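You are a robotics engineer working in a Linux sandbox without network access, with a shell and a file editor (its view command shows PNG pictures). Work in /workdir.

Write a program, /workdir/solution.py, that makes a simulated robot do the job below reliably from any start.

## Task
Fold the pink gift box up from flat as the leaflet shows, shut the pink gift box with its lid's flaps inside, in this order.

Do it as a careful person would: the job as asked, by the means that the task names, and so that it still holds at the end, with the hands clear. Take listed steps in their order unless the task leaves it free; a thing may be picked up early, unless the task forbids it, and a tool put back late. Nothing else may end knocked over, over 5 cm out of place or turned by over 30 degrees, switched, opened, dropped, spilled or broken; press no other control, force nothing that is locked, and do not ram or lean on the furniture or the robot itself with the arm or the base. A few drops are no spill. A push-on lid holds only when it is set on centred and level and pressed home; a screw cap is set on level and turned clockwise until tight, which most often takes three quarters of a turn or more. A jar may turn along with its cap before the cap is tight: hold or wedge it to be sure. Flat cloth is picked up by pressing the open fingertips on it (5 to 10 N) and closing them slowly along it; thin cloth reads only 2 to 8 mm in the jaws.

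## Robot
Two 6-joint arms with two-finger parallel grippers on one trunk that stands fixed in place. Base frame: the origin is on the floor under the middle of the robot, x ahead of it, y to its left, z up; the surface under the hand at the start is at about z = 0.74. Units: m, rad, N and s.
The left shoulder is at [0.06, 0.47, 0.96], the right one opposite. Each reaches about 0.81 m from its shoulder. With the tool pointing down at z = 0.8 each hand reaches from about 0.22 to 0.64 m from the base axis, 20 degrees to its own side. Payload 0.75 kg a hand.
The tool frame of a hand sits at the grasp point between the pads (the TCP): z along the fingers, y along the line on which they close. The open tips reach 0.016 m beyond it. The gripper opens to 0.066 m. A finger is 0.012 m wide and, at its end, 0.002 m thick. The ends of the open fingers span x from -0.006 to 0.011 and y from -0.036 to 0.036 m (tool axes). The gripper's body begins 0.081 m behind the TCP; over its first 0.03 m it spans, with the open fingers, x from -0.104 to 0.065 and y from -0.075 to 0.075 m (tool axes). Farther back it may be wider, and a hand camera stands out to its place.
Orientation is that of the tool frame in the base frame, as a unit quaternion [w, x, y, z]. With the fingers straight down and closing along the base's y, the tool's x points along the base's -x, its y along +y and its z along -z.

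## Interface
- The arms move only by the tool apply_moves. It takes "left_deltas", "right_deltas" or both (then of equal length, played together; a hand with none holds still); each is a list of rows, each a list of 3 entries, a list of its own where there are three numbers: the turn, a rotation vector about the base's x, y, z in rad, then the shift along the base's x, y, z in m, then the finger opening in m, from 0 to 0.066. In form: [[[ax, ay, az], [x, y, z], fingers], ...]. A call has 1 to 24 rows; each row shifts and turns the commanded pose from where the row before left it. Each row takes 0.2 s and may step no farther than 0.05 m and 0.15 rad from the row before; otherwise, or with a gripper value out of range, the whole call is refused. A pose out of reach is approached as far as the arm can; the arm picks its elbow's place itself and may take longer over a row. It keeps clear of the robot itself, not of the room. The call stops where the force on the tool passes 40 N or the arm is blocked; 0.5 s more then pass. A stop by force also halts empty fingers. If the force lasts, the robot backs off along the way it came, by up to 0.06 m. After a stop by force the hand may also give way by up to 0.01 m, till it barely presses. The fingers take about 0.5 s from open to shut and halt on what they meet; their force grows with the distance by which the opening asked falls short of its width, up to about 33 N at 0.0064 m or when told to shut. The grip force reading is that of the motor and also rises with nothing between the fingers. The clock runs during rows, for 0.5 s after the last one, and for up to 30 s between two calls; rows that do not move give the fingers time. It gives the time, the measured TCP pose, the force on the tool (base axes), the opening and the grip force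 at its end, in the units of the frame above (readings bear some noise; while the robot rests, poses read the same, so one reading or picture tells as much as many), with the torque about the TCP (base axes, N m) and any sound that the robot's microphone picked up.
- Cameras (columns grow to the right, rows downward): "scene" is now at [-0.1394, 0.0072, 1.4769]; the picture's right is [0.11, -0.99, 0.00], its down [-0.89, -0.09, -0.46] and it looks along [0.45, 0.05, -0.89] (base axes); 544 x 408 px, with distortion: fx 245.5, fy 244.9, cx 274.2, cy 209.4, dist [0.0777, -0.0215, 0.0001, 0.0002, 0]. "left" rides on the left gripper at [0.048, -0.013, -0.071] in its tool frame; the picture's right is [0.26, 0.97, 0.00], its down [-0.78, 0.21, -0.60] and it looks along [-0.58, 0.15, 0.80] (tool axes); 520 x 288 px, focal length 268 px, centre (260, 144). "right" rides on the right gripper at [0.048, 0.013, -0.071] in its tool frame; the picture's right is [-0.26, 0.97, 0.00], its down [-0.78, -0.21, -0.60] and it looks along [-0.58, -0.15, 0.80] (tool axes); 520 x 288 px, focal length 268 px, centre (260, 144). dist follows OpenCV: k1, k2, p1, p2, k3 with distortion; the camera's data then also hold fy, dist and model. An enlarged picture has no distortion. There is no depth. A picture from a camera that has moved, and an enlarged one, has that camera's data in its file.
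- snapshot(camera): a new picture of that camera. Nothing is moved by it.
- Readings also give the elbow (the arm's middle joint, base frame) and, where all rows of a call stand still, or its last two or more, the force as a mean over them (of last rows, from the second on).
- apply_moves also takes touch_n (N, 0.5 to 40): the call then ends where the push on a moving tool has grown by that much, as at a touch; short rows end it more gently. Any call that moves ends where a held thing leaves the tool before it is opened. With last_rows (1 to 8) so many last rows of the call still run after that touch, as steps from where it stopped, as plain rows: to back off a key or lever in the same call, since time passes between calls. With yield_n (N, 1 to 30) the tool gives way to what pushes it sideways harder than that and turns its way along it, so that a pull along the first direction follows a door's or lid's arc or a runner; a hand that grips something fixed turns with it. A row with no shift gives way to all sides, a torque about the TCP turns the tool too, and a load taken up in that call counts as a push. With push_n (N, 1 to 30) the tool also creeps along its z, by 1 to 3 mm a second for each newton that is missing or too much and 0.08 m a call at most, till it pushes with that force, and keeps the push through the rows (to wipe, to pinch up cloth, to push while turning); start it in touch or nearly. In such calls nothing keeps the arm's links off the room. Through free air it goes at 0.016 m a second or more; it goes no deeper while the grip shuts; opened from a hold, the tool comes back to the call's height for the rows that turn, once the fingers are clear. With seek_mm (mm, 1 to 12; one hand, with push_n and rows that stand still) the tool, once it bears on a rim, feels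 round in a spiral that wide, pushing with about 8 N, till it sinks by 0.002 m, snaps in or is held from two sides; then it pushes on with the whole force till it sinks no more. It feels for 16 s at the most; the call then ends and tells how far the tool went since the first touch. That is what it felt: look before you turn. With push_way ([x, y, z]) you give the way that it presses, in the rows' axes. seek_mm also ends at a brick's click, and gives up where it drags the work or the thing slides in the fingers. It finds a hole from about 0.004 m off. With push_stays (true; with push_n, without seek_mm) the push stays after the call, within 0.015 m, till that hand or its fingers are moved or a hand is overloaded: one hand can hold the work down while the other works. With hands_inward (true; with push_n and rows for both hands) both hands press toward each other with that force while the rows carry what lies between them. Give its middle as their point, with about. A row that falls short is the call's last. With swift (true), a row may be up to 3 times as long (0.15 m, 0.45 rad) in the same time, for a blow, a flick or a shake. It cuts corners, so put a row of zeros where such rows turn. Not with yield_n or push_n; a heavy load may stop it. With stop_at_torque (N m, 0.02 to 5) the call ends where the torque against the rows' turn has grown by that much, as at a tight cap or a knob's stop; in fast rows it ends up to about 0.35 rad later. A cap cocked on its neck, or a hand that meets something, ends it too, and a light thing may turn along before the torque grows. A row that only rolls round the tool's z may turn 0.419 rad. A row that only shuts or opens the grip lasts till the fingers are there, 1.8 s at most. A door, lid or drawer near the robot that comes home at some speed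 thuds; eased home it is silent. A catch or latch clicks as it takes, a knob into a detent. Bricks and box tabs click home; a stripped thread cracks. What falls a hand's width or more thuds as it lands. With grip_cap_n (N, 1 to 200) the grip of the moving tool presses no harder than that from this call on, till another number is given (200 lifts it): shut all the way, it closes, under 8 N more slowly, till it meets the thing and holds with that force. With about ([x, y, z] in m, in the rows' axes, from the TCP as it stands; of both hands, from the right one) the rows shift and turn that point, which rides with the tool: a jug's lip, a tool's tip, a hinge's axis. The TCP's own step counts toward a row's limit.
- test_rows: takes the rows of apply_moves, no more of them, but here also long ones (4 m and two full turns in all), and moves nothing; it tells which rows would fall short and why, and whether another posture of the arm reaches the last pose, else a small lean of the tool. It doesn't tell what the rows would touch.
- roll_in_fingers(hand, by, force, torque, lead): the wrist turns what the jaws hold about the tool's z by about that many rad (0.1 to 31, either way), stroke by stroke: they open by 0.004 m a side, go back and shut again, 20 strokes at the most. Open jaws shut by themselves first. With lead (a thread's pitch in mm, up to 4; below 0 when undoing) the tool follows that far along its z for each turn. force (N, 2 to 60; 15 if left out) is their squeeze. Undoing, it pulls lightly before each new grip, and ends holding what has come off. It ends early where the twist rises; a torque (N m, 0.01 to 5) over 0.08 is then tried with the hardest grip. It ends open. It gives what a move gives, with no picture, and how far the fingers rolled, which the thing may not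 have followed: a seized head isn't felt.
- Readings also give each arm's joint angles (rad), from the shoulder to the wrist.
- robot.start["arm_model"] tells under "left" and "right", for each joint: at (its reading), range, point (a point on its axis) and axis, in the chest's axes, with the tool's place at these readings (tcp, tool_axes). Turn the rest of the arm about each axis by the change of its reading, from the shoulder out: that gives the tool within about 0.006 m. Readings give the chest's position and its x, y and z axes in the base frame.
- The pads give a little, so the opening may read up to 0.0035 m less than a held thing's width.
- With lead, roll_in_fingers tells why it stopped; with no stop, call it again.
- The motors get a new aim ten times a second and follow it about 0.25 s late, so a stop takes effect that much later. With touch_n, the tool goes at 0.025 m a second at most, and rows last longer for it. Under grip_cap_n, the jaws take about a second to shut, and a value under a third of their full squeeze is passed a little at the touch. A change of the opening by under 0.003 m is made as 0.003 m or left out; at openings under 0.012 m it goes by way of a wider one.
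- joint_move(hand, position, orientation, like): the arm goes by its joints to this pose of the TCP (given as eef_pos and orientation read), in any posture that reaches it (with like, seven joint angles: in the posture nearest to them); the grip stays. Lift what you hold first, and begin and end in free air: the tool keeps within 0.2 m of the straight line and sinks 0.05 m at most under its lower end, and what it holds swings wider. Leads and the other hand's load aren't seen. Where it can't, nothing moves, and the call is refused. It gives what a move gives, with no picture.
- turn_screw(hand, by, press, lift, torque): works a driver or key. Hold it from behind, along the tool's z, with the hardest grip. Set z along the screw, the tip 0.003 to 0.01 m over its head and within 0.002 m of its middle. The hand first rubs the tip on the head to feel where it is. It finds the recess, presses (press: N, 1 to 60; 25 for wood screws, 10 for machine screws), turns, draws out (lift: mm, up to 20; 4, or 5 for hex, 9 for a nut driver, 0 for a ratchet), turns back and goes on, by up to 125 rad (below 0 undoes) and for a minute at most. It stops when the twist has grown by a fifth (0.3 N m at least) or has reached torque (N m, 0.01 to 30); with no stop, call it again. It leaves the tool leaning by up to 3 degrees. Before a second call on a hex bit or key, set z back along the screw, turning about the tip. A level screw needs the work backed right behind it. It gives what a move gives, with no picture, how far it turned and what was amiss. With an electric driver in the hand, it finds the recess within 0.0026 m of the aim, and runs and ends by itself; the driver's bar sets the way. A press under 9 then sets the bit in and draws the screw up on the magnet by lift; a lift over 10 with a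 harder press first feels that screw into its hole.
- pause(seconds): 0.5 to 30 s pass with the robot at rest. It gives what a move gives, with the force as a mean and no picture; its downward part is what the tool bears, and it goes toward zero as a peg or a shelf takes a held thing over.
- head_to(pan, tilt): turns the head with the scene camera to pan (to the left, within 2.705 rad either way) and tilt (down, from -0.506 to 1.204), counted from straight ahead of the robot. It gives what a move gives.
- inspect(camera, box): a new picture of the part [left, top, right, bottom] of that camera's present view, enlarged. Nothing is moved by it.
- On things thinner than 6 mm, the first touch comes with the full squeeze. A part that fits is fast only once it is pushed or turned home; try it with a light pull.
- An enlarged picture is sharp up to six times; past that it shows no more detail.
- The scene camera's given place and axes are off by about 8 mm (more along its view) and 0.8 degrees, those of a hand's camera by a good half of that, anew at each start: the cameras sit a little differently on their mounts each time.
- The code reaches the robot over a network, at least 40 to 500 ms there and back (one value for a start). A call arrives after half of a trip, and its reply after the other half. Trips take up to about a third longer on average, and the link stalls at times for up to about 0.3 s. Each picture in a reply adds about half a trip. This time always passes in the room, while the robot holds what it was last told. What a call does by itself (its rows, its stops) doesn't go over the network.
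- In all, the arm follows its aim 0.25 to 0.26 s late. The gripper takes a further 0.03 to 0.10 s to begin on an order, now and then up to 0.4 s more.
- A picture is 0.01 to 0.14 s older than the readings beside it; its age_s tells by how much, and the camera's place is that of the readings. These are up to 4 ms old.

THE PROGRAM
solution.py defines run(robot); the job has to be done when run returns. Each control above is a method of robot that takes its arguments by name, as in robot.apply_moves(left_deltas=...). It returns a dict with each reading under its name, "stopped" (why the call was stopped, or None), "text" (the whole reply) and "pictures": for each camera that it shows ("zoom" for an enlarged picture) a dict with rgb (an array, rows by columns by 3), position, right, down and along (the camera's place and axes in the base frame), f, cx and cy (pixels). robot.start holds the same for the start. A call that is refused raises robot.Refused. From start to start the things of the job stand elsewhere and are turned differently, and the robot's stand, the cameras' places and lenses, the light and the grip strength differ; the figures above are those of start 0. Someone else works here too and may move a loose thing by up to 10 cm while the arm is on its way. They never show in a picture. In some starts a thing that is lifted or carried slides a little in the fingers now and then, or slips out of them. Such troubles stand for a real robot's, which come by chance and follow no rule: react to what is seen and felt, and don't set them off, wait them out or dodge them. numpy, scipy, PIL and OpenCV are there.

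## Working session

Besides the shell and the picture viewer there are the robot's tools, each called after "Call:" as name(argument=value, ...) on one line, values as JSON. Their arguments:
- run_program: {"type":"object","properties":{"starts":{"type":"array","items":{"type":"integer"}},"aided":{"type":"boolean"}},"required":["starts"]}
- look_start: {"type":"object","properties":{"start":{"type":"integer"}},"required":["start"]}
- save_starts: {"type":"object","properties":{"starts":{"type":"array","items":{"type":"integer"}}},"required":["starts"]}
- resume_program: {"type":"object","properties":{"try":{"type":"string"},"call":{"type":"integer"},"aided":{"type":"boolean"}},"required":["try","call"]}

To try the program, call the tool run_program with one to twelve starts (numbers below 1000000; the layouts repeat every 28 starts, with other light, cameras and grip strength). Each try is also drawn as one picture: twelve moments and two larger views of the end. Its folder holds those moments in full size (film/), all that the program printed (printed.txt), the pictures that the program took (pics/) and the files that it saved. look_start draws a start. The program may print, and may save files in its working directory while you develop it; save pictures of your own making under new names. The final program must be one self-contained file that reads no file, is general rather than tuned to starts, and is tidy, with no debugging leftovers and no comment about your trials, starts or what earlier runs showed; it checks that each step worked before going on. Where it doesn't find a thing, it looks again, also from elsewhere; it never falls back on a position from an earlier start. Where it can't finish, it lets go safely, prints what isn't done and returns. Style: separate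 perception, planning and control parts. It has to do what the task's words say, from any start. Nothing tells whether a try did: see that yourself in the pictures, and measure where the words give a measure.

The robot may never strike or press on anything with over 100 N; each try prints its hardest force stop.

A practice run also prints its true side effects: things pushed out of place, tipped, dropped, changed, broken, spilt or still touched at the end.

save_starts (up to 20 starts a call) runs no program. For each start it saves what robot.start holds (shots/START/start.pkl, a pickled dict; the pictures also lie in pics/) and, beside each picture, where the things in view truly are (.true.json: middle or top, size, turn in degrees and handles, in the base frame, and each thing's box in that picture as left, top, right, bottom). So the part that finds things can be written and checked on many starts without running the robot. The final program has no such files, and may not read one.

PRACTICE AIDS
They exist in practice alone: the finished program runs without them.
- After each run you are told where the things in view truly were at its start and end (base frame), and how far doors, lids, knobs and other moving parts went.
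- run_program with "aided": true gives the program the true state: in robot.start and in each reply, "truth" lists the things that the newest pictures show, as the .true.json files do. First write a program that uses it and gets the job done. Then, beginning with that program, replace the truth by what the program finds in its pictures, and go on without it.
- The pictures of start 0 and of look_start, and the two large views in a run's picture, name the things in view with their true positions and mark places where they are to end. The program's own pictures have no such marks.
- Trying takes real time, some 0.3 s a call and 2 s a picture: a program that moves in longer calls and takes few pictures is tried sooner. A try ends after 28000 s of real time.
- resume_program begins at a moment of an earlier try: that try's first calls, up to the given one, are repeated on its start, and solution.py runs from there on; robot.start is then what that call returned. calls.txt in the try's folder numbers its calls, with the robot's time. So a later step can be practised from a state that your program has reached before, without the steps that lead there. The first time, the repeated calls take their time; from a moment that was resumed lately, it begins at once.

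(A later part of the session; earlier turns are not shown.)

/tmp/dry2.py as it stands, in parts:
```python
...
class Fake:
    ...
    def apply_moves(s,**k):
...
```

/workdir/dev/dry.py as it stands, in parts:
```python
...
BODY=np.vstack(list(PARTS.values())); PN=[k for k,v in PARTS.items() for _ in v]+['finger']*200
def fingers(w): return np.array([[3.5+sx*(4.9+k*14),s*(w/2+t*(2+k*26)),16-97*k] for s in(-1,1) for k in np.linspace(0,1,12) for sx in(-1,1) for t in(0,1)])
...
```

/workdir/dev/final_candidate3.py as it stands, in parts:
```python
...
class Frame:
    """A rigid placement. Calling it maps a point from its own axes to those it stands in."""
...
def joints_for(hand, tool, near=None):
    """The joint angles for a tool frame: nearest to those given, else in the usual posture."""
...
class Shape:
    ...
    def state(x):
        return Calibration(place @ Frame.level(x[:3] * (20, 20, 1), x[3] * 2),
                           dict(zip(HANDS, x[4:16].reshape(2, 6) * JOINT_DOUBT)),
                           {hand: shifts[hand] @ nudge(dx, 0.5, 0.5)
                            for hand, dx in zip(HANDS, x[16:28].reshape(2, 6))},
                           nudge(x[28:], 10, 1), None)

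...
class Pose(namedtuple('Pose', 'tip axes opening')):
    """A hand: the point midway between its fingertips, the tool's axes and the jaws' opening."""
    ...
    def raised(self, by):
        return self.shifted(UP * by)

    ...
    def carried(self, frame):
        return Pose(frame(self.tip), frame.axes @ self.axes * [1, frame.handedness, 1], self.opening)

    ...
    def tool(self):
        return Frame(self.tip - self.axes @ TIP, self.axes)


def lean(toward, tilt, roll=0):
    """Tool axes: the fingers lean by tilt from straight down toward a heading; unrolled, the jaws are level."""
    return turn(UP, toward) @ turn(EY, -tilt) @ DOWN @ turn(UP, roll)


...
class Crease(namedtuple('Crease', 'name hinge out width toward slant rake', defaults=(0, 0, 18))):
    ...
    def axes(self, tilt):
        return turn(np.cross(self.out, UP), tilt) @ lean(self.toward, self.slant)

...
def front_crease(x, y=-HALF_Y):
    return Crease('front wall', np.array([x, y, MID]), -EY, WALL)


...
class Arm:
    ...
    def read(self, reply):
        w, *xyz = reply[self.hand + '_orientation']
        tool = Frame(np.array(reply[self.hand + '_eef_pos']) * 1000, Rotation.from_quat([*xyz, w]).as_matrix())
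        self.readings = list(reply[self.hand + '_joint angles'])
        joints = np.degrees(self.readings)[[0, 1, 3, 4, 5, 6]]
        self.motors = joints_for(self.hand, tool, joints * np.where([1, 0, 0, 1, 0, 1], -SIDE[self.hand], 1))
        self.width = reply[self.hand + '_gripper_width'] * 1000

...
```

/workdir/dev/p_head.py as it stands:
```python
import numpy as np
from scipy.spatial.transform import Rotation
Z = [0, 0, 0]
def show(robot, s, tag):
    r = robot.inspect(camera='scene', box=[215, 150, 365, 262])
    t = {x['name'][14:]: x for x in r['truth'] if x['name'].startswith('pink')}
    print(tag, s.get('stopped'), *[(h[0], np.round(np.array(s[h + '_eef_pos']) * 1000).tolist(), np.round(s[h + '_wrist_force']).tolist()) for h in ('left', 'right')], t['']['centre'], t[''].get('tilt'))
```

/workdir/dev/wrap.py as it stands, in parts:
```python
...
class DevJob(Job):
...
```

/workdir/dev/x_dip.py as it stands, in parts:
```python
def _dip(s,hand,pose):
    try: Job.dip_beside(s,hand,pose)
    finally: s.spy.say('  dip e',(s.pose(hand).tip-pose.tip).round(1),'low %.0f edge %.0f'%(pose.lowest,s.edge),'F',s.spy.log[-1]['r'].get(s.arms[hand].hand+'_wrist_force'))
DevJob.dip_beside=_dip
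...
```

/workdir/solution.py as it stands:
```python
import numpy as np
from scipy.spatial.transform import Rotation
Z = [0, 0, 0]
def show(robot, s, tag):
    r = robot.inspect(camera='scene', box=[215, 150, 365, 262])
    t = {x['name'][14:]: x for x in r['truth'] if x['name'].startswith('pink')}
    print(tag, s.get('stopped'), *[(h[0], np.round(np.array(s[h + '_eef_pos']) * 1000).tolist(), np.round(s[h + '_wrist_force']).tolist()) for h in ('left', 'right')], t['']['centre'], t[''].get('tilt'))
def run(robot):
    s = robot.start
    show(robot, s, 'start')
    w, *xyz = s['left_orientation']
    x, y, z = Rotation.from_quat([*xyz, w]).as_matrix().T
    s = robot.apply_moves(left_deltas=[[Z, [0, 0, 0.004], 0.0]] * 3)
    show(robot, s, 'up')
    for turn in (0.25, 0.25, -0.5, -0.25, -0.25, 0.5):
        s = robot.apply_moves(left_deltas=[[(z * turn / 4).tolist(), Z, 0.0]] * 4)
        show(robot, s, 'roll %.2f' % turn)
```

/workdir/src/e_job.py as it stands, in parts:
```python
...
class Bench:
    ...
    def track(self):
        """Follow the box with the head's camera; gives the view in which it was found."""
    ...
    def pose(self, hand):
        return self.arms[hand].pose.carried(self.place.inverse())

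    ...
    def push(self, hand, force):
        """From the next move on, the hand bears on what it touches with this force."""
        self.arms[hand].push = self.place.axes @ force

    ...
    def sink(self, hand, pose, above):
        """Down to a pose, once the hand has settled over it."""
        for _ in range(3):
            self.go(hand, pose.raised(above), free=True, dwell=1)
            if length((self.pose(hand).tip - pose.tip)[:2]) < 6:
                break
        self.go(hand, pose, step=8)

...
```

```bash
cd /workdir && cp dev/p_head.py solution.py; cat >> solution.py <<'E'
def run(robot):
    s = robot.start
    show(robot, s, 'start')
    w, *xyz = s['left_orientation']
    x, y, z = Rotation.from_quat([*xyz, w]).as_matrix().T
    s = robot.apply_moves(left_deltas=[[Z, [0, 0, 0.006], 0.0]] * 3 + [[Z, Z, 0.0]] * 2)
    show(robot, s, 'up')
    for turn in (0.26, -0.52, 0.26):
        n = round(abs(turn) / 0.087)
        s = robot.apply_moves(left_deltas=[[(z * turn / n).tolist(), Z, 0.0]] * n)
        show(robot, s, 'roll %.2f' % turn)
    s = robot.apply_moves(left_deltas=[[Z, (-z * 0.005).tolist(), 0.0]] * 4)
    show(robot, s, 'back')
E
sed -n 42,50p src/c_planning.py; grep -n "class Pose" -A32 src/a_geometry.py | head -50; for s in 114 116; do python3 - <<E
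L=[l.split() for l in open('runs/098_start$s/calls.txt')]
print(' '.join(f"{L[i][0]}:{L[i][3][:3]}{float(L[i][1])-float(L[i-1][1]):.1f}" for i in range(285,345)))
E
done
```

```text
def lean(toward, tilt, roll=0):
    """Tool axes: the fingers lean by tilt from straight down toward a heading; unrolled, the jaws are level."""
    return turn(UP, toward) @ turn(EY, -tilt) @ DOWN @ turn(UP, roll)


def finger_at(point, axes, opening, way):
    """The pose that has, of the two fingertips, the one farther along this way at the point."""
    return Pose(point - np.sign(axes[:, 1] @ way) * axes[:, 1] * opening / 2, axes, opening)

286:app1.5 287:app0.9 288:app3.0 289:app1.8 290:app1.5 291:app1.4 292:app0.9 293:app0.8 294:app2.1 295:ins0.1 296:app1.4 297:app1.7 298:app1.6 299:app1.1 300:ins0.1 301:app2.2 302:app1.6 303:app1.7 304:app2.1 305:app1.1 306:app2.0 307:app2.7 308:app2.8 309:app2.8 310:app1.5 311:app1.4 312:app1.4 313:app1.3 314:joi0.8 315:app2.2 316:ins0.0 317:app3.0 318:app2.0 319:app1.0 320:app0.9 321:app1.0 322:app0.9 323:app1.8 324:app1.5 325:app1.8 326:app1.4 327:app1.2 328:app1.1 329:app1.2 330:app1.2 331:joi0.8 332:joi0.7 333:app4.1 334:ins0.0 335:sna0.3 336:sna0.1 337:app31.6 338:app2.8 339:ins0.0 340:app1.5 341:app1.6 342:app1.7 343:app2.8 344:ins0.1 345:app1.4
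286:app1.6 287:app1.3 288:ins0.1 289:app2.4 290:app1.6 291:app2.6 292:app1.2 293:app2.1 294:app3.3 295:app1.7 296:app1.4 297:app1.9 298:app1.4 299:app2.3 300:ins0.1 301:app3.2 302:app1.8 303:app1.1 304:app1.0 305:app1.9 306:app1.6 307:app1.8 308:app1.6 309:app1.2 310:app1.3 311:app1.2 312:app1.3 313:joi0.9 314:joi0.8 315:app4.1 316:ins0.1 317:sna0.4 318:sna0.2 319:app31.9 320:app2.9 321:ins0.1 322:app1.5 323:app1.7 324:app1.8 325:app2.9 326:ins0.1 327:app1.6 328:app1.0 329:app2.1 330:ins0.1 331:app4.4 332:ins0.1 333:app1.7 334:app1.0 335:app1.4 336:app3.0 337:ins0.2 338:app1.5 339:app0.9 340:app1.8 341:app1.1 342:app2.2 343:app2.5 344:app1.4 345:app1.7
```

Call:
resume_program(try="107_start131", call=304, aided=true)

```text
start 131: the program ran to its end; ended at 555 s after 11 calls; force stops 0; side effects: gift box front is still touched; gift box roll is still touched; gift box inner is still touched; picture: runs/114_start131/film.png
truly, at the start (base frame, m): pink gift box middle [0.454, -0.096, 0.741], turned -11.0 degrees; pink gift box inner wall middle [0.426, -0.241, 0.741], turned to -0.0 degrees (shut 90.0, open 0.0); pink gift box wall top middle [0.43, -0.217, 0.741], turned to -0.0 degrees (shut 90.0, open 0.0); pink gift box front wall middle [0.435, -0.192, 0.741], turned to -0.0 degrees (shut 90.0, open 0.0); pink gift box left front ear middle [0.324, -0.172, 0.741], turned to 0.0 degrees (shut 90.0, open 0.0); pink gift box left back ear middle [0.363, 0.022, 0.741], turned to 0.0 degrees (shut 90.0, open 0.0); pink gift box left lid wing middle [0.391, 0.114, 0.741], turned to 0.0 degrees (shut 90.0, open 0.0); pink gift box left side middle [0.343, -0.074, 0.741], turned to 0.0 degrees (shut 90.0, open 0.0); pink gift box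 right front ear middle [0.546, -0.216, 0.741], turned to -0.0 degrees (shut 90.0, open 0.0); pink gift box back wall middle [0.474, 0.0, 0.741], turned to -0.0 degrees (shut 90.0, open 0.0); pink gift box lid middle [0.492, 0.092, 0.741], turned to 0.0 degrees (shut 90.0, open 0.0); pink gift box right side middle [0.565, -0.118, 0.741], turned to 0.0 degrees (shut 90.0, open 0.0); pink gift box lid flap middle [0.509, 0.178, 0.741], turned to 0.0 degrees (shut 90.0, open 0.0); pink gift box right lid wing middle [0.594, 0.074, 0.741], turned to 0.0 degrees (shut 90.0, open 0.0); pink gift box right back ear middle [0.584, -0.022, 0.741], turned to 0.0 degrees (shut 90.0, open 0.0); leaflet middle [0.736, 0.019, 0.873], turned -94.0 degrees
truly, at the end (base frame, m): pink gift box middle [0.418, -0.025, 0.755], turned 2.0 degrees; pink gift box front wall middle [0.423, -0.102, 0.776], turned to 89.6 degrees (shut 90.0, open 0.0); pink gift box inner wall middle [0.423, -0.096, 0.778], turned to 99.5 degrees (shut 90.0, open 0.0); pink gift box wall top middle [0.426, -0.099, 0.798], turned to 81.0 degrees (shut 90.0, open 0.0); pink gift box right front ear middle [0.486, -0.097, 0.766], turned to 89.6 degrees (shut 90.0, open 0.0); pink gift box left side middle [0.33, -0.028, 0.79], turned to 88.7 degrees (shut 90.0, open 0.0); pink gift box right side middle [0.511, -0.023, 0.763], turned to 91.5 degrees (shut 90.0, open 0.0); pink gift box left back ear middle [0.352, 0.049, 0.788], turned to 83.3 degrees (shut 90.0, open 0.0); pink gift box right back ear middle [0.485, 0.058, 0.766], turned to 71.4 degrees (shut 90.0, open 0.0); pink gift box back wall middle [0.415, 0.073, 0.757], turned to 1.7 degrees (shut 90.0, open 0.0); pink gift box lid middle [0.412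, 0.166, 0.76], turned to -0.1 degrees (shut 90.0, open 0.0); pink gift box left lid wing middle [0.31, 0.165, 0.775], turned to 0.1 degrees (shut 90.0, open 0.0); pink gift box right lid wing middle [0.514, 0.172, 0.745], turned to 1.1 degrees (shut 90.0, open 0.0); leaflet middle [0.736, 0.019, 0.873], turned -94.0 degrees; pink gift box lid flap middle [0.41, 0.254, 0.763], turned to 0.3 degrees (shut 90.0, open 0.0)
truly, parts that move: pink gift box inner wall turns from 90 (shut) to 0 (open) degrees: -0 at the start, -0 to 111.1 on the way, 99.5 at the end; pink gift box wall top turns from 90 (shut) to 0 (open) degrees: -0 at the start, -0.2 to 98.3 on the way, 81 at the end; pink gift box front wall turns from 90 (shut) to 0 (open) degrees: -0 at the start, -2.1 to 91.5 on the way, 89.6 at the end; pink gift box left front ear turns from 90 (shut) to 0 (open) degrees: 0 at the start, -0.1 to 151.5 on the way, 89.6 at the end; pink gift box left back ear turns from 90 (shut) to 0 (open) degrees: 0 at the start, 0 to 152.6 on the way, 83.3 at the end; pink gift box left lid wing turns from 90 (shut) to 0 (open) degrees: 0 at the start, -1.4 to 0.5 on the way, 0.1 at the end; pink gift box left side turns from 90 (shut) to 0 (open) degrees: 0 at the start, 0 to 133.9 on the way, 88.7 at the end; pink gift box right front ear turns from 90 (shut) to 0 (open) degrees: -0 at the start, -1.4 to 147.9 on the way, 89.6 at the end
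start None ('l', [330.0, -119.0, 807.0], [-1.0, 9.0, -2.0]) ('r', [442.0, -108.0, 765.0], [2.0, 2.0, -4.0]) [0.423, -0.036, 0.745] 2
up None ('l', [330.0, -116.0, 812.0], [4.0, -8.0, -10.0]) ('r', [442.0, -106.0, 767.0], [1.0, 2.0, -3.0]) [0.421, -0.033, 0.748] 4
roll 0.26 None ('l', [332.0, -115.0, 813.0], [4.0, -13.0, -8.0]) ('r', [444.0, -108.0, 768.0], [3.0, 0.0, -2.0]) [0.428, -0.034, 0.753] 5
roll -0.52 None ('l', [332.0, -116.0, 818.0], [4.0, -2.0, -6.0]) ('r', [440.0, -104.0, 769.0], [1.0, 2.0, -3.0]) [0.419, -0.031, 0.75] 5
roll 0.26 None ('l', [332.0, -117.0, 817.0], [3.0, -13.0, -7.0]) ('r', [442.0, -105.0, 769.0], [3.0, 0.0, -3.0]) [0.422, -0.033, 0.751] 5
back None ('l', [330.0, -108.0, 826.0], [10.0, -19.0, -11.0]) ('r', [438.0, -98.0, 773.0], [-4.0, 0.0, 2.0]) [0.418, -0.025, 0.755] 9
```

```bash
cd /workdir && cat dev/x_back.py; sed -n '/^STATES/p' runs/103_start112/solution.py | head -c 200; echo; grep -n "def wall_top" -A8 src/c_planning.py; grep -n "def \|^[A-Z]* *=" dev/mock.py | head -30; dev/o 99 112 | grep -n "rolling" -A8 | head -24
```

```text
def work(s):
    s.spy.task='rolling'; s.peek('at')
    aside = Pose(np.array([-105, 40, 100]), lean(-25, 45, 90), 0.0)
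    beside = aside._replace(tip=np.array([-105, 6 - HALF_Y, 82]))
    s.push(LID, ZERO); s.push(FRONT, ZERO)
    s.go(LID, s.pose(LID), dwell=2); s.peek('eased')
    s.go(LID, s.pose(LID).shifted(-aside.axes[:, 2] * 30), beside, step=8, free=True); s.peek('off')
    s.travel({LID: aside}); s.let_go(FRONT,30); s.peek('end')
DevJob.work=work
STATES=[(372, {'job': {'place': ('F', [423.8479651984315, -33.81410660633816, 739.7439259355734], [[0.9997713826238376, -0.021381826077768423, 0.0], [0.021381826077768427, 0.9997713826238377, 0.0], [0
224:def wall_top():
225-    """Shut fingers that rest on the finished front wall."""
226-    return resting_on(np.array([0, -HALF_Y + 8, WALL + CARD]), lean(90, 50, 180), overlap=12)
227-
228-
229-def lid_point(wall, slope, along, above=MID):
230-    """A point over the lid's outer face; slope is the sum of the back wall's and the lid's angles."""
231-    y, z = polar(WALL, wall) + polar(along, slope, above)
232-    return np.array([0, HALF_Y + y, MID + z])
14:    def __init__(s):
17:    def rep(s):
24:    def apply_moves(s,**k):
34:    def __getattr__(s,name): return lambda **k:s.rep()
36:L=open('out.txt').read().strip().split('\n')
20:270 == rolling the front wall in t=496
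21-316 !! heard: click, click
22-319 !! stopped in row 4 (left hand): the force on the tool passed its limit at 40 N 
23-319 MISHAP a move was stopped in row 4 (left hand): the force on the tool passed its limit at 40 N roll_front:1594/press_tabs:1616/go:1209
24-320   . off 6.3 z 1.68 tilt 0 429 -29 1 L[-85 -61 48]e[0 0 0]w0 F[ 9 -68 17]e[-5 6 1]w9
25-330  seen 436 -32 2.8   IW=98(saw 89) WT=81(saw 98) NFE=90(saw 84) FW=89 FFE=90(saw 82) NS=89 FS=91
26-330 == raising the wings t=610
27-377  seen 412 -196 0.6   NW=72 IW=98(saw 89) WT=81(saw 98) NFE=90(saw 84) FW=24 FFE=90(saw 82)
28-377 == raising the far wing t=717
```

```bash
cd /workdir && cat dev/dry.py | cut -c1-260; head -c 1500 dev/mc.py; tail -12 runs/103_start112/solution.py | head -4 | cut -c1-200
```

```text
"""kinematic dry run of src with ideal outcomes: python3 dev/dry.py [x y yaw handedness]"""
exec(open('/workdir/dev/w.py').read())
from scipy.spatial import cKDTree
def cloud(lo,hi,d=12):
    g=np.stack(np.meshgrid(*[np.linspace(a,b,max(2,int((b-a)/d)+1)) for a,b in zip(lo,hi)]),-1).reshape(-1,3); return g[((g==lo)|(g==hi)).any(1)]
PARTS=dict(rail=cloud((-22,-75,-111),(22,75,-81)),d405=cloud((-104,-22,-125),(-22,22,-81)),cam=cloud((22,-28,-110),(65,28,-66)),wrist=cloud((-32,-32,-235),(32,32,-111)))
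BODY=np.vstack(list(PARTS.values())); PN=[k for k,v in PARTS.items() for _ in v]+['finger']*200
def fingers(w): return np.array([[3.5+sx*(4.9+k*14),s*(w/2+t*(2+k*26)),16-97*k] for s in(-1,1) for k in np.linspace(0,1,12) for sx in(-1,1) for t in(0,1)])
class Fake:
    Refused=ValueError
    def __init__(s):
        s.start=start(0)[0]; s.q={h:rjoints(s.start,h) for h in HANDS}; s.w=dict.fromkeys(HANDS,66.); s.t=s.n=0; s.worst={}; s.job=None
    def note(s,k,v,x=''): s.worst[k]=min(s.worst.get(k,(1e9,)),(round(float(v)),s.where+x))
    def joint_move(s,**k): raise ValueError
    def apply_moves(s,**k):
        f=sys._getframe(1); names=[]
        while f: names.append((f.f_code.co_name,f.f_lineno,f.f_code.co_filename)); f=f.f_back
        s.where='/'.join([f'{a}:{b}' for a,b,c in names if 'e_job' in c and a not in('go','together','work')][:3]).replace('grip_from_above','gfa'); s.n+=1; N=len(next(iter(k.values()))); assert N<=24; s.t+=0.7+0.2*N
        for i in range(N):
            for h in HANDS:
                if h+'_deltas' in k:
                    t,d,w=k[h+'_deltas'][i]; assert length(t)<=0.15 and length(d)<=0.05 and 0<=w<=0.066
                    T=tool_frame(h,s.q[h]); q=joints_for(h,Frame(T.origin+np.array(d)*1000,from_vector(np.degrees(t))@T.axes),s.q[h]); s.note('jump',-np.abs(q-s.q[h]).max()); s.q[h]=q; s.w[h]=w*1000
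                    s.note('q1',69-q[1]); s.note('q2',q[2]); s.note('q4',q[4])
            T={h:tool_frame(h,s.q[h]) for h in HANDS}; P={h:T[h](np.vstack([BODY,fingers(s.w[h])])) for h in HANDS}
            if length(T[LEFT].origin-T[RIGHT].origin)<330: d,j=cKDTree(P[LEFT]).query(P[RIGHT]); m=d.argmin(); s.note('hands',d[m],f'[{PN[j[m]]},{PN[m]},{i+1}/{N}]')
            for h in HANDS:
                B=T[h](BODY); m=B[:,0]>305
                if m.any(): s.note('table',B[m,2].min()-740)
                if h+'_deltas' in k: Q=s.job.place(Shape(s.job.folds).points); d=cKDTree(Q).query(P[h] if 'travel' in s.where and s.job.arms[LID].aim.tip[2]>0 else B)[0]; s.note('box',d.min() if 'travel' in s.where or not s.job.motion.arms[h].holding else 99,f
                s.note('plate',np.where(P[h][:,2]<845,P[h][:,0]-177,99).min()); s.note('leaflet',(600+(s.job.edge or 319)-319+0.5*(P[h][:,2]-740)-P[h][:,0]).min())
        r=dict(text='click click' if 'press_tabs' in s.where and 'hold_down' not in s.where and 'travel' not in s.where else '',stopped=None)
        for h in HANDS:
            T=tool_frame(h,s.q[h]); q=Rotation.from_matrix(T.axes).as_quat(); j=np.zeros(7); j[[0,1,3,4,5,6]]=np.radians(s.q[h])*([-1,1,1,-1,1,-1] if h==LEFT else 1)
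            r.update({h+'_eef_pos':T.origin/1000,h+'_orientation':[q[3],*q[:3]],h+'_joint angles':j,h+'_gripper_width':max(s.w[h],2)/1000})
        return r
PLAY*=0; STIFFNESS=STIFFNESS*1e6
A=[float(x) for x in sys.argv[1:]] or [480,-45,10,1]
LIM=dict(jump=-16,q1=2,q2=27,q4=17,hands=22,table=14,box=16,plate=8,leaflet=5)
import os
ALL=os.environ.get("ALL","@@")
class Dry(Job):
    def track(s): pass
    def read_creases(s,h): pass
    def calibrate(s):
        s.place=Frame.level((A[0],A[1],740),A[2])@Frame(ZERO,np.diag([1,A[3],1])); s.edge=(A+[319])[4]
        s.motion.swing({arm: Pose(np.array([370, SIDE[hand] * 330, TABLE_Z + 200]), DOWN, OPEN) for hand, arm in s.motion.arms.items()})
        for hand, arm in s.motion.arms.items():
            aside = arm.aim
            for pose in calibration_poses(hand): s.motion.swing({arm: pose})
            s.motion.swing({arm: aside}); s.arms[SIDE[hand]*s.place.handedness]=arm
    def next_step(s):
        w={k:v for k,v in R.worst.items() if v[0]<LIM[k] or ALL in getattr(s,"name","")}
        if w: print(getattr(s,'name',''),'|',*[f'{k}={v[0]}@{v[1]}' for k,v in w.items()])
        R.worst={}; st=super().next_step(); s.name=st and st[0]; return st
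    def retreat(s):
        import traceback; print([f'{f.name}:{f.lineno}' for f in traceback.extract_tb(sys.exc_info()[2]) if 'e_job' in f.filename],{h:q.round() for h,q in R.q.items()}); sys.exit()
R=Fake(); J=Dry(R); R.job=J; J.work(); print('calls',R.n,'t %.0f'%R.t)
"""Monte-Carlo dry runs: mc.py FROM TO"""
import sys; a,b=map(int,sys.argv[1:3]); sys.argv=sys.argv[:1]
src=open('/workdir/dev/dry.py').read(); exec(src[:src.index('R=Fake()')])
LIM.update(jump=-25,q1=0,q2=22,q4=6,hands=13,table=10,box=-1,plate=0,leaflet=0)
class MC(Dry):
    def jog(s,k): s.place=s.place@Frame.level(rng.normal(size=3)*[2*k,3*k,0],rng.normal()*k)
    def track(s): s.jog(0.5)
    def read_creases(s,h):
        s.jog(1.6)
    def retreat(s):
        import traceback; print('  OUT',[f'{f.name}:{f.lineno}' for f in traceback.extract_tb(sys.exc_info()[2]) if 'e_job' in f.filename][1:],{h:q.round() for h,q in R.q.items()}); raise KeyError
for seed in range(a,b):
    rng=np.random.default_rng(seed); near=seed%4==3; hand=rng.choice([1,-1]); A=[rng.uniform(440,495)-45*near,hand*rng.uniform(-110,0),rng.uniform(-22,22),hand,319-50*near+rng.normal()*4.5]
    print(seed,np.round(A)); R=Fake(); J=MC(R); R.job=J
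    try: J.work()
    except KeyError: pass
    except Stop: pass
    except Exception: spy.say(traceback.format_exc())
    finally: spy.say('end t=%.0f'%spy.t); pickle.dump(spy.log,open('log.pkl','wb'))
def work(s):
```

```bash
cd /workdir && cat > /tmp/cl.py <<'E'
import sys; sys.argv=sys.argv[:1]
src=open('/workdir/dev/dry.py').read(); exec(src[:src.index('class Fake')])
place=Frame((417,-42,740)); crease=front_crease(12)
F=Pose(crease.at((-3.4,14)),crease.axes(0),9.).carried(place)
PF=F.tool(np.vstack([BODY,fingers(9)]))
print('F',F.tip,F.axes.round(2))
for hd,tilt,roll,x in [(-25,45,90,-77),(-25,45,90,-70),(-25,45,90,-63),(-25,50,90,-63),(-25,55,90,-63),(-25,60,90,-63),(-25,65,90,-60),(-10,55,90,-63),(0,60,90,-63),(15,60,90,-63),(-25,45,120,-77),(-25,45,60,-77),(-25,45,135,-77),(-25,45,45,-77),(-45,60,90,-63),(-60,65,90,-63)]:
    L=Pose(np.array([x,6-HALF_Y,46]),lean(hd,tilt,roll),0.).carried(place); P=L.tool(np.vstack([BODY,fingers(0)]))
    d,j=cKDTree(P).query(PF); m=d.argmin(); q=joints_for(LEFT,L.tool)
    print(hd,tilt,roll,x,'hands %.0f'%d[m],PN[j[m]],PN[m],'plate %.0f'%np.where(P[:,2]<845,P[:,0]-177,99).min(),'low %.0f'%(P[:len(BODY),2].min()-740),q.round(),np.all(q>LOWEST) and np.all(q<HIGHEST))
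E
python3 /tmp/cl.py
```

```text
F [ 429.  -115.2  755.5] [[-1.  0.  0.]
 [ 0.  1.  0.]
 [ 0.  0. -1.]]
-25 45 90 -77 hands 43 rail cam plate 23 low 62 [-75.  54.  65.  54.  42.   4.] True
-25 45 90 -70 hands 37 finger cam plate 30 low 62 [-74.  55.  64.  54.  42.   5.] True
-25 45 90 -63 hands 31 finger cam plate 37 low 62 [-74.  55.  63.  53.  41.   6.] True
-25 50 90 -63 hands 34 finger cam plate 34 low 51 [-75.  55.  67.  64.  40.  -4.] True
-25 55 90 -63 hands 37 finger cam plate 26 low 40 [-75.  56.  69.  74.  41. -15.] True
-25 60 90 -63 hands 40 finger cam plate 11 low 30 [-76.  57.  71.  84.  43. -24.] True
-25 65 90 -60 hands 41 finger cam plate -13 low 19 [-77.  58.  72.  93.  45. -32.] True
-10 55 90 -63 hands 40 finger cam plate 28 low 40 [-78.  64.  51.  63.  59. -10.] True
0 60 90 -63 hands 44 finger cam plate 19 low 30 [-80.  77.  28.  62.  74.  -8.] False
15 60 90 -63 hands 42 finger cam plate 17 low 30 [-80.  85.  11.  60.  91.  -7.] False
-25 45 120 -77 hands 34 cam cam plate -9 low 60 [-75.  54.  66.  54.  42.  34.] True
-25 45 60 -77 hands 41 rail cam plate 23 low 62 [-75.  54.  65.  54.  42. -25.] True
-25 45 135 -77 hands 30 cam cam plate -12 low 50 [-75.  54.  66.  55.  42.  48.] True
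-25 45 45 -77 hands 40 rail cam plate 22 low 59 [-75.  54.  65.  54.  42. -40.] True
-45 60 90 -63 hands 33 finger cam plate 7 low 30 [-71.  50.  85. 118.  25. -44.] True
-60 65 90 -63 hands 31 finger cam plate 15 low 19 [-65.  50.  91. 169.  26. -83.] True
```

```bash
cd /workdir && cat > dev/x_stick.py <<'E'
def work(s):
    s.spy.task='rolling'; say=s.spy.say
    def stuck(goal):
        s.eyes.box(s.place,s.folds); st=s.spy.state(); miss=s.pose(LID).tip-goal.tip
        return (st[0][3] or 0)>=2 or miss[2]<-7, 'tilt %s miss %s'%(st[0][3],miss.round())
    def release(tilt=45,hd=-25):
        s.push(LID, ZERO); s.push(FRONT,-UP*7)
        s.go(LID, s.pose(LID), dwell=2); at=s.pose(LID); up=at.raised(20)
        s.go(LID, up, step=6, dwell=2); bad,txt=stuck(up); say('  at',at.tip.round(),'STUCK' if bad else 'free',txt)
        if bad:
            for name,axes in (('roll+20',lean(hd,tilt,110)),('roll-35',lean(hd,tilt,55)),('flat',lean(hd,tilt+15,90)),('steep',lean(hd,tilt-14,90)),('yaw',lean(hd-25,tilt,90))):
                s.go(LID, up._replace(axes=axes), swing=4, dwell=1); s.go(LID, up, swing=5, dwell=1); bad,txt=stuck(up); say('    ',name,'STUCK' if bad else 'free',txt)
                if not bad: break
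            else: raise Stop
        s.track()
    release()
    for tilt,x,inward,force in TRIALS:
        say('try',tilt,x,inward,force)
        s.sink(LID, Pose(np.array([x, inward - HALF_Y, WALL + 7]),lean(-25,tilt,90),0.), 15)
        s.push(LID,-UP*force); s.go(LID,dwell=3)
        release(tilt)
TRIALS=[(45,x,i,f) for f in (13,24) for x in (-63,-70,-77,-82) for i in (6,3)]
DevJob.work=work
E
python3 - <<'E'
old=open('/workdir/runs/103_start112/solution.py').read()
open('/workdir/dev/stick_head.py','w').write(old[:old.rindex('def work(s):')])
E
cat dev/stick_head.py dev/x_stick.py > solution.py; python3 -m py_compile solution.py; head -3 runs/103_start112/calls.txt; tail -3 runs/103_start112/calls.txt; head -2 runs/103_start112/out.txt
```

```text
1 0.8 s joint_move
2 1.7 s joint_move
3 4.0 s apply_moves
323 601.7 s apply_moves
324 602.8 s apply_moves
325 603.0 s inspect
317   . at off 6.3 z 1.71 tilt 0 430 -35 4 L[-81 -72 48]e[-4 -1 -2]w0 F[ 14 -73 17]e[-1 0 1]w9
319   . eased off 6.3 z 1.67 tilt 0 430 -34 4 L[-81 -72 49]e[0 0 1]w0 F[ 14 -73 18]e[-0 1 2]w9
```

Call:
resume_program(try="099_start112", call=316, aided=true)

```text
start 112: the program ran to its end; ended at 808 s after 161 calls; force stops 0; side effects: gift box front is still touched; gift box inner is still touched; picture: runs/115_start112/film.png
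truly, at the start (base frame, m): pink gift box middle [0.471, 0.002, 0.741], turned -1.0 degrees; pink gift box left lid wing middle [0.372, 0.198, 0.741], turned to 0.0 degrees (shut 90.0, open 0.0); pink gift box left back ear middle [0.36, 0.102, 0.741], turned to 0.0 degrees (shut 90.0, open 0.0); pink gift box lid middle [0.475, 0.193, 0.741], turned to 0.0 degrees (shut 90.0, open 0.0); pink gift box back wall middle [0.473, 0.1, 0.741], turned to -0.0 degrees (shut 90.0, open 0.0); pink gift box lid flap middle [0.477, 0.281, 0.741], turned to 0.0 degrees (shut 90.0, open 0.0); pink gift box left front ear middle [0.356, -0.096, 0.741], turned to -0.0 degrees (shut 90.0, open 0.0); pink gift box left side middle [0.358, 0.004, 0.741], turned to 0.0 degrees (shut 90.0, open 0.0); pink gift box right lid wing middle [0.579, 0.193, 0.741], turned to 0.0 degrees (shut 90.0, open 0.0); pink gift box wall top middle [0.468, -0.122, 0.741], turned to -0.0 degrees (shut 90.0, open 0.0); pink gift box inner wall middle [0.468, -0.146, 0.741], turned to 0.0 degrees (shut 90.0, open 0.0); pink gift box front wall middle [0.469, -0.097, 0.741], turned to -0.0 degrees (shut 90.0, open 0.0); pink gift box right back ear middle [0.586, 0.097, 0.741], turned to 0.0 degrees (shut 90.0, open 0.0); pink gift box right side middle [0.584, -0.001, 0.741], turned to 0.0 degrees (shut 90.0, open 0.0); pink gift box right front ear middle [0.582, -0.101, 0.741], turned to -0.0 degrees (shut 90.0, open 0.0)
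truly, at the end (base frame, m): pink gift box middle [0.428, -0.042, 0.743], turned 3.0 degrees; pink gift box front wall middle [0.433, -0.118, 0.765], turned to 89.8 degrees (shut 90.0, open 0.0); pink gift box inner wall middle [0.433, -0.112, 0.767], turned to 106.1 degrees (shut 90.0, open 0.0); pink gift box wall top middle [0.433, -0.115, 0.787], turned to 74.1 degrees (shut 90.0, open 0.0); pink gift box right side middle [0.52, -0.037, 0.763], turned to 90.8 degrees (shut 90.0, open 0.0); pink gift box left back ear middle [0.357, 0.032, 0.767], turned to 81.1 degrees (shut 90.0, open 0.0); pink gift box right back ear middle [0.492, 0.039, 0.763], turned to 80.6 degrees (shut 90.0, open 0.0); pink gift box back wall middle [0.423, 0.057, 0.743], turned to 0.0 degrees (shut 90.0, open 0.0); pink gift box lid middle [0.418, 0.149, 0.743], turned to -0.1 degrees (shut 90.0, open 0.0); pink gift box left lid wing middle [0.315, 0.147, 0.746], turned to 0.3 degrees (shut 90.0, open 0.0); pink gift box right lid wing middle [0.521, 0.158, 0.742], turned to 1.2 degrees (shut 90.0, open 0.0); leaflet middle [0.743, -0.09, 0.873], turned -89.0 degrees; pink gift box lid flap middle [0.414, 0.238, 0.744], turned to 0.3 degrees (shut 90.0, open 0.0)
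truly, parts that move: pink gift box left lid wing turns from 90 (shut) to 0 (open) degrees: 0 at the start, -1.5 to 0.5 on the way, 0.3 at the end; pink gift box left back ear turns from 90 (shut) to 0 (open) degrees: 0 at the start, 0 to 148.5 on the way, 81.1 at the end; pink gift box lid turns from 90 (shut) to 0 (open) degrees: 0 at the start, -0.3 to 11.3 on the way, -0.1 at the end; pink gift box back wall turns from 90 (shut) to 0 (open) degrees: -0 at the start, -3 to 6.7 on the way, 0 at the end; pink gift box lid flap turns from 90 (shut) to 0 (open) degrees: 0 at the start, 0 to 0.4 on the way, 0.3 at the end; pink gift box left front ear turns from 90 (shut) to 0 (open) degrees: -0 at the start, -0.4 to 153.3 on the way, 89.6 at the end; pink gift box left side turns from 90 (shut) to 0 (open) degrees: 0 at the start, 0 to 133.3 on the way, 89.1 at the end; pink gift box right lid wing turns from 90 (shut) to 0 (open) degrees: 0 at the start, 0 to 14.1 on the way, 1.2 at the end
```

```bash
cd /workdir && dev/o 115 | cut -c1-120
```

```text
#### runs/115_start112
319   at [-81. -71.  48.] STUCK tilt 0 miss [ -2.   5. -20.]
322      roll+20 free tilt 0 miss [-3. -1.  2.]
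323 try 45 -63 6 13
329   at [-66. -71.  49.] free tilt 0 miss [-4. -3. -2.]
330 try 45 -63 3 13
336   at [-64. -74.  48.] STUCK tilt 0 miss [ -2.   4. -20.]
339      roll+20 STUCK tilt 0 miss [ -2.   7. -20.]
342      roll-35 free tilt 0 miss [-2.  0. -0.]
343 try 45 -70 6 13
349   at [-67. -67.  48.] free tilt 0 miss [ 2.  0. -1.]
350 try 45 -70 3 13
356   at [-70. -72.  48.] STUCK tilt 0 miss [ -1.   6. -20.]
359      roll+20 free tilt 0 miss [-1. -1. -2.]
360 try 45 -77 6 13
366   at [-79. -70.  48.] free tilt 0 miss [-2.  2. -5.]
367 try 45 -77 3 13
373   at [-76. -71.  49.] free tilt 0 miss [ 1. -1.  1.]
374 try 45 -82 6 13
380   at [-79. -68.  53.] free tilt 0 miss [ 2. -1.  3.]
381 try 45 -82 3 13
387   at [-83. -71.  47.] STUCK tilt 0 miss [ -2.   5. -20.]
390      roll+20 STUCK tilt 2 miss [  0.   6. -14.]
393      roll-35 STUCK tilt 0 miss [ 0.  2. -7.]
396      flat free tilt 0 miss [ 1.  1. -1.]
397 try 45 -63 6 24
403   at [-68. -73.  48.] free tilt 0 miss [-4. -1. -5.]
404 try 45 -63 3 24
410   at [-62. -73.  48.] STUCK tilt 0 miss [ -2.   3. -20.]
413      roll+20 free tilt 0 miss [ 2. -3.  6.]
414 try 45 -70 6 24
420   at [-63. -65.  50.] free tilt 0 miss [ 3.  3. -2.]
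421 try 45 -70 3 24
427   at [-67. -70.  52.] free tilt 0 miss [ 3. -1.  2.]
428 try 45 -77 6 24
434   at [-78. -70.  47.] STUCK tilt 3 miss [  0.   4. -12.]
437      roll+20 STUCK tilt 2 miss [-1.  1. -3.]
440      roll-35 free tilt 1 miss [-1. -1.  1.]
441 try 45 -77 3 24
447   at [-78. -73.  48.] STUCK tilt 1 miss [ -1.   4. -18.]
450      roll+20 STUCK tilt 2 miss [ -1.   5. -13.]
453      roll-35 STUCK tilt 1 miss [-0.  1. -9.]
456      flat free tilt 1 miss [ 1. -1. -1.]
457 try 45 -82 6 24
463   at [-81. -66.  48.] free tilt 0 miss [ 2.  1. -2.]
464 try 45 -82 3 24
470   at [-84. -74.  47.] STUCK tilt 1 miss [ -0.   4. -18.]
473      roll+20 STUCK tilt 2 miss [1. 0. 0.]
476      roll-35 free tilt 1 miss [ 2.  1. -1.]
477 UNDONE None
477 end t=807
```

```bash
cd /workdir && cat > dev/x_stick.py <<'E'
def work(s):
    s.spy.task='rolling'; say=s.spy.say
    def stuck(goal):
        s.eyes.box(s.place,s.folds); st=s.spy.state(); miss=s.pose(LID).tip-goal.tip
        return (st[0][3] or 0)>=2 or miss[2]<-7, 'tilt %s miss %s'%(st[0][3],miss.round())
    def release(tilt=45,hd=-25):
        s.push(LID, ZERO); s.push(FRONT,-UP*7)
        s.go(LID, s.pose(LID), dwell=2); at=s.pose(LID); up=at.raised(20)
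        s.go(LID, up, step=6, dwell=2); bad,txt=stuck(up); out=['at',at.tip.round(),'STUCK' if bad else 'free',txt]
        if bad:
            for k in range(3):
                s.go(LID, *[up._replace(axes=lean(hd,t,r)) for t,r in ((tilt,108),(tilt,55),(62,70),(tilt,90))], swing=5, dwell=1); bad,txt=stuck(up); out+=['| wiggle','STUCK' if bad else 'free',txt]
                if not bad: break
        say(*out)
        if bad: raise Stop
        s.track()
    release()
    for tilt,x,inward,force in TRIALS:
        s.sink(LID, Pose(np.array([x, inward - HALF_Y, WALL + 7]),lean(-25,tilt,90),0.), 15)
        s.push(LID,-UP*force); s.go(LID,dwell=3)
        print(tilt,inward,force,end=' ',file=s.spy.out); release(tilt)
TRIALS=[(t,-66,i,f) for t in (57,45) for f in (13,24) for i in (6,4,3,5,2)]
DevJob.work=work
E
cat dev/stick_head.py dev/x_stick.py > solution.py; python3 -m py_compile solution.py
```

```text
(no output)
```

Call:
resume_program(try="099_start112", call=316, aided=true)

```text
start 112: the program ran to its end; ended at 917 s after 204 calls; force stops 0; side effects: gift box is still touched; gift box front is still touched; gift box inner is still touched; picture: runs/116_start112/film.png
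truly, at the start (base frame, m): pink gift box middle [0.471, 0.002, 0.741], turned -1.0 degrees; pink gift box left lid wing middle [0.372, 0.198, 0.741], turned to 0.0 degrees (shut 90.0, open 0.0); pink gift box left back ear middle [0.36, 0.102, 0.741], turned to 0.0 degrees (shut 90.0, open 0.0); pink gift box lid middle [0.475, 0.193, 0.741], turned to 0.0 degrees (shut 90.0, open 0.0); pink gift box back wall middle [0.473, 0.1, 0.741], turned to -0.0 degrees (shut 90.0, open 0.0); pink gift box lid flap middle [0.477, 0.281, 0.741], turned to 0.0 degrees (shut 90.0, open 0.0); pink gift box left front ear middle [0.356, -0.096, 0.741], turned to -0.0 degrees (shut 90.0, open 0.0); pink gift box left side middle [0.358, 0.004, 0.741], turned to 0.0 degrees (shut 90.0, open 0.0); pink gift box right lid wing middle [0.579, 0.193, 0.741], turned to 0.0 degrees (shut 90.0, open 0.0); pink gift box wall top middle [0.468, -0.122, 0.741], turned to -0.0 degrees (shut 90.0, open 0.0); pink gift box inner wall middle [0.468, -0.146, 0.741], turned to 0.0 degrees (shut 90.0, open 0.0); pink gift box front wall middle [0.469, -0.097, 0.741], turned to -0.0 degrees (shut 90.0, open 0.0); pink gift box right back ear middle [0.586, 0.097, 0.741], turned to 0.0 degrees (shut 90.0, open 0.0); pink gift box right side middle [0.584, -0.001, 0.741], turned to 0.0 degrees (shut 90.0, open 0.0); pink gift box right front ear middle [0.582, -0.101, 0.741], turned to -0.0 degrees (shut 90.0, open 0.0)
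truly, at the end (base frame, m): pink gift box middle [0.429, -0.04, 0.741], turned 2.0 degrees; pink gift box inner wall middle [0.431, -0.11, 0.763], turned to 90.6 degrees (shut 90.0, open 0.0); pink gift box front wall middle [0.431, -0.117, 0.763], turned to 89.9 degrees (shut 90.0, open 0.0); pink gift box wall top middle [0.431, -0.113, 0.785], turned to 90.1 degrees (shut 90.0, open 0.0); pink gift box left front ear middle [0.366, -0.116, 0.763], turned to 89.6 degrees (shut 90.0, open 0.0); pink gift box left side middle [0.337, -0.043, 0.763], turned to 89.2 degrees (shut 90.0, open 0.0); pink gift box right side middle [0.52, -0.037, 0.763], turned to 90.6 degrees (shut 90.0, open 0.0); pink gift box right back ear middle [0.493, 0.039, 0.763], turned to 80.5 degrees (shut 90.0, open 0.0); pink gift box back wall middle [0.425, 0.058, 0.741], turned to 0.0 degrees (shut 90.0, open 0.0); pink gift box lid middle [0.423, 0.151, 0.741], turned to -0.0 degrees (shut 90.0, open 0.0); pink gift box left lid wing middle [0.319, 0.151, 0.742], turned to 0.3 degrees (shut 90.0, open 0.0); pink gift box right lid wing middle [0.526, 0.157, 0.742], turned to 1.2 degrees (shut 90.0, open 0.0); leaflet middle [0.743, -0.09, 0.873], turned -89.0 degrees; pink gift box lid flap middle [0.42, 0.24, 0.742], turned to 0.3 degrees (shut 90.0, open 0.0)
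truly, parts that move: pink gift box left lid wing turns from 90 (shut) to 0 (open) degrees: 0 at the start, 0 to 0.4 on the way, 0.3 at the end; pink gift box left back ear turns from 90 (shut) to 0 (open) degrees: 0 at the start, 0 to 81.3 on the way, 81 at the end; pink gift box lid turns from 90 (shut) to 0 (open) degrees: 0 at the start, -0.1 to 0.1 on the way, -0 at the end; pink gift box back wall turns from 90 (shut) to 0 (open) degrees: -0 at the start, -0.4 to 1 on the way, 0 at the end; pink gift box lid flap turns from 90 (shut) to 0 (open) degrees: 0 at the start, 0 to 0.4 on the way, 0.3 at the end; pink gift box left front ear turns from 90 (shut) to 0 (open) degrees: -0 at the start, -0 to 90 on the way, 89.6 at the end; pink gift box left side turns from 90 (shut) to 0 (open) degrees: 0 at the start, 0 to 89.7 on the way, 89.2 at the end; pink gift box right lid wing turns from 90 (shut) to 0 (open) degrees: 0 at the start, 0 to 1.6 on the way, 1.2 at the end
```

```bash
cd /workdir && dev/o 116 | cut -c1-170
```

```text
#### runs/116_start112
322 at [-81. -71.  48.] STUCK tilt 0 miss [ -2.   5. -20.] | wiggle free tilt 0 miss [-2. -3.  2.]
57 6 13 329 at [-66. -69.  48.] free tilt 0 miss [ 0.  1. -4.]
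57 4 13 336 at [-63. -71.  48.] free tilt 0 miss [ 0.  3. -5.]
57 3 13 346 at [-66. -71.  47.] STUCK tilt 0 miss [ -2.   5. -20.] | wiggle free tilt 0 miss [ 1.  0. -2.]
57 5 13 362 at [-68. -73.  48.] STUCK tilt 2 miss [ -2.   5. -15.] | wiggle STUCK tilt 4 miss [-1.  3. -8.] | wiggle STUCK tilt 2 miss [ 1. -1.  1.] | wiggle free tilt 1 
57 2 13 372 at [-65. -75.  48.] STUCK tilt 1 miss [ -0.   5. -17.] | wiggle free tilt 1 miss [-0.  2. -4.]
57 6 24 388 at [-65. -68.  47.] STUCK tilt 1 miss [ -1.   3. -19.] | wiggle STUCK tilt 3 miss [ -1.   3. -11.] | wiggle STUCK tilt 2 miss [-0. -3.  1.] | wiggle free tilt
57 4 24 398 at [-67. -70.  47.] STUCK tilt 1 miss [ -2.   5. -18.] | wiggle free tilt 1 miss [ 2.  2. -2.]
57 3 24 408 at [-66. -72.  47.] STUCK tilt 1 miss [ -2.   5. -19.] | wiggle free tilt 0 miss [-1.  1. -1.]
57 5 24 418 at [-65. -68.  47.] STUCK tilt 1 miss [ -2.   6. -18.] | wiggle free tilt 1 miss [ 2.  2. -1.]
57 2 24 428 at [-66. -74.  49.] STUCK tilt 1 miss [ -2.   4. -20.] | wiggle free tilt 1 miss [-0.  0. -3.]
45 6 13 438 at [-67. -70.  48.] STUCK tilt 0 miss [ -2.   4. -19.] | wiggle free tilt 0 miss [-1. -0. -1.]
45 4 13 448 at [-67. -72.  48.] STUCK tilt 0 miss [ -2.   4. -20.] | wiggle free tilt 1 miss [-0. -1. -1.]
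45 3 13 458 at [-65. -72.  50.] STUCK tilt 1 miss [ -0.   5. -19.] | wiggle free tilt 0 miss [-0.  1.  0.]
45 5 13 468 at [-69. -74.  49.] STUCK tilt 1 miss [ -1.   2. -19.] | wiggle free tilt 1 miss [-2. -2.  2.]
45 2 13 478 at [-66. -75.  48.] STUCK tilt 0 miss [ -2.   5. -20.] | wiggle free tilt 0 miss [ 0. -1. -1.]
45 6 24 485 at [-66. -68.  47.] free tilt 0 miss [ 1. -2.  3.]
45 4 24 495 at [-64. -73.  53.] STUCK tilt 2 miss [ -1.   3. -19.] | wiggle free tilt 1 miss [-1. -2.  4.]
45 3 24 505 at [-66. -74.  48.] STUCK tilt 0 miss [ -1.   3. -20.] | wiggle free tilt 1 miss [ 2. -3. -0.]
45 5 24 512 at [-64. -68.  49.] free tilt 0 miss [-0.  1.  1.]
45 2 24 519 at [-67. -75.  53.] free tilt 0 miss [ 0.  1. -4.]
520 UNDONE None
520 end t=916
```

```bash
cd /workdir && cat > /tmp/cl.py <<'E'
import sys; sys.argv=sys.argv[:1]
src=open('/workdir/dev/dry.py').read(); exec(src[:src.index('class Fake')])
place=Frame((408,-42,740)); crease=front_crease(12)
F=Pose(crease.at((-3.4,14)),crease.axes(0),9.).carried(place)
PF=F.tool(np.vstack([BODY,fingers(9)]))
for hd,tilt,roll,x,z in [(-25,45,90,-105,82),(-25,45,90,-80,46),(-25,45,90,-70,46)]+[(*a,-70,z) for a in ((-25,45,108),(-25,40,112),(-25,45,55),(-25,62,70),(-25,58,70),(-25,58,55),(-25,62,50),(-25,60,90)) for z in (48,68)]:
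    L=Pose(np.array([x,6-HALF_Y,z]),lean(hd,tilt,roll),0.).carried(place); P=L.tool(np.vstack([BODY,fingers(0)]))
    d,j=cKDTree(P).query(PF); m=d.argmin(); q=joints_for(LEFT,L.tool)
    print(hd,tilt,roll,x,z,'hands %.0f'%d[m],'plate %.0f'%np.where(P[:,2]<845,P[:,0]-177,99).min(),'minx %.0f at z %.0f'%tuple(P[P[:,0].argmin()][[0,2]]),'low %.0f'%(P[:len(BODY),2].min()-740),q.round())
E
python3 /tmp/cl.py
```

```text
-25 45 90 -105 82 hands 54 plate 5 minx 107 at z 977 low 98 [-79.  49.  69.  53.  46.   4.]
-25 45 90 -80 46 hands 45 plate 11 minx 132 at z 941 low 62 [-76.  54.  66.  55.  42.   2.]
-25 45 90 -70 46 hands 37 plate 21 minx 142 at z 941 low 62 [-75.  54.  65.  54.  42.   4.]
-25 45 108 -70 48 hands 35 plate 5 minx 141 at z 936 low 61 [-75.  54.  66.  54.  42.  22.]
-25 45 108 -70 68 hands 27 plate 24 minx 141 at z 956 low 81 [-75.  52.  66.  52.  43.  24.]
-25 40 112 -70 48 hands 27 plate 15 minx 153 at z 953 low 71 [-74.  54.  62.  44.  44.  36.]
-25 40 112 -70 68 hands 25 plate 24 minx 153 at z 973 low 91 [-74.  52.  62.  43.  46.  38.]
-25 45 55 -70 48 hands 37 plate 22 minx 152 at z 935 low 65 [-75.  54.  65.  54.  42. -31.]
-25 45 55 -70 68 hands 28 plate 31 minx 152 at z 955 low 85 [-75.  52.  65.  52.  43. -28.]
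-25 62 70 -70 48 hands 47 plate -0 minx 111 at z 890 low 26 [-78.  56.  73.  87.  45. -48.]
-25 62 70 -70 68 hands 33 plate 12 minx 111 at z 910 low 46 [-78.  53.  74.  85.  45. -46.]
-25 58 70 -70 48 hands 46 plate 13 minx 118 at z 906 low 34 [-78.  55.  72.  80.  43. -41.]
-25 58 70 -70 68 hands 33 plate 13 minx 118 at z 926 low 54 [-78.  53.  72.  78.  44. -39.]
-25 58 55 -70 48 hands 44 plate 14 minx 122 at z 916 low 38 [-78.  55.  72.  80.  43. -56.]
-25 58 55 -70 68 hands 31 plate 14 minx 122 at z 936 low 58 [-78.  52.  72.  78.  43. -54.]
-25 62 50 -70 48 hands 45 plate -18 minx 116 at z 904 low 32 [-78.  56.  73.  87.  45. -68.]
-25 62 50 -70 68 hands 32 plate 13 minx 116 at z 924 low 52 [-78.  53.  74.  85.  45. -66.]
-25 60 90 -70 48 hands 44 plate -5 minx 111 at z 886 low 32 [-78.  56.  72.  84.  44. -25.]
-25 60 90 -70 68 hands 31 plate 17 minx 111 at z 906 low 52 [-78.  53.  73.  82.  44. -22.]
```

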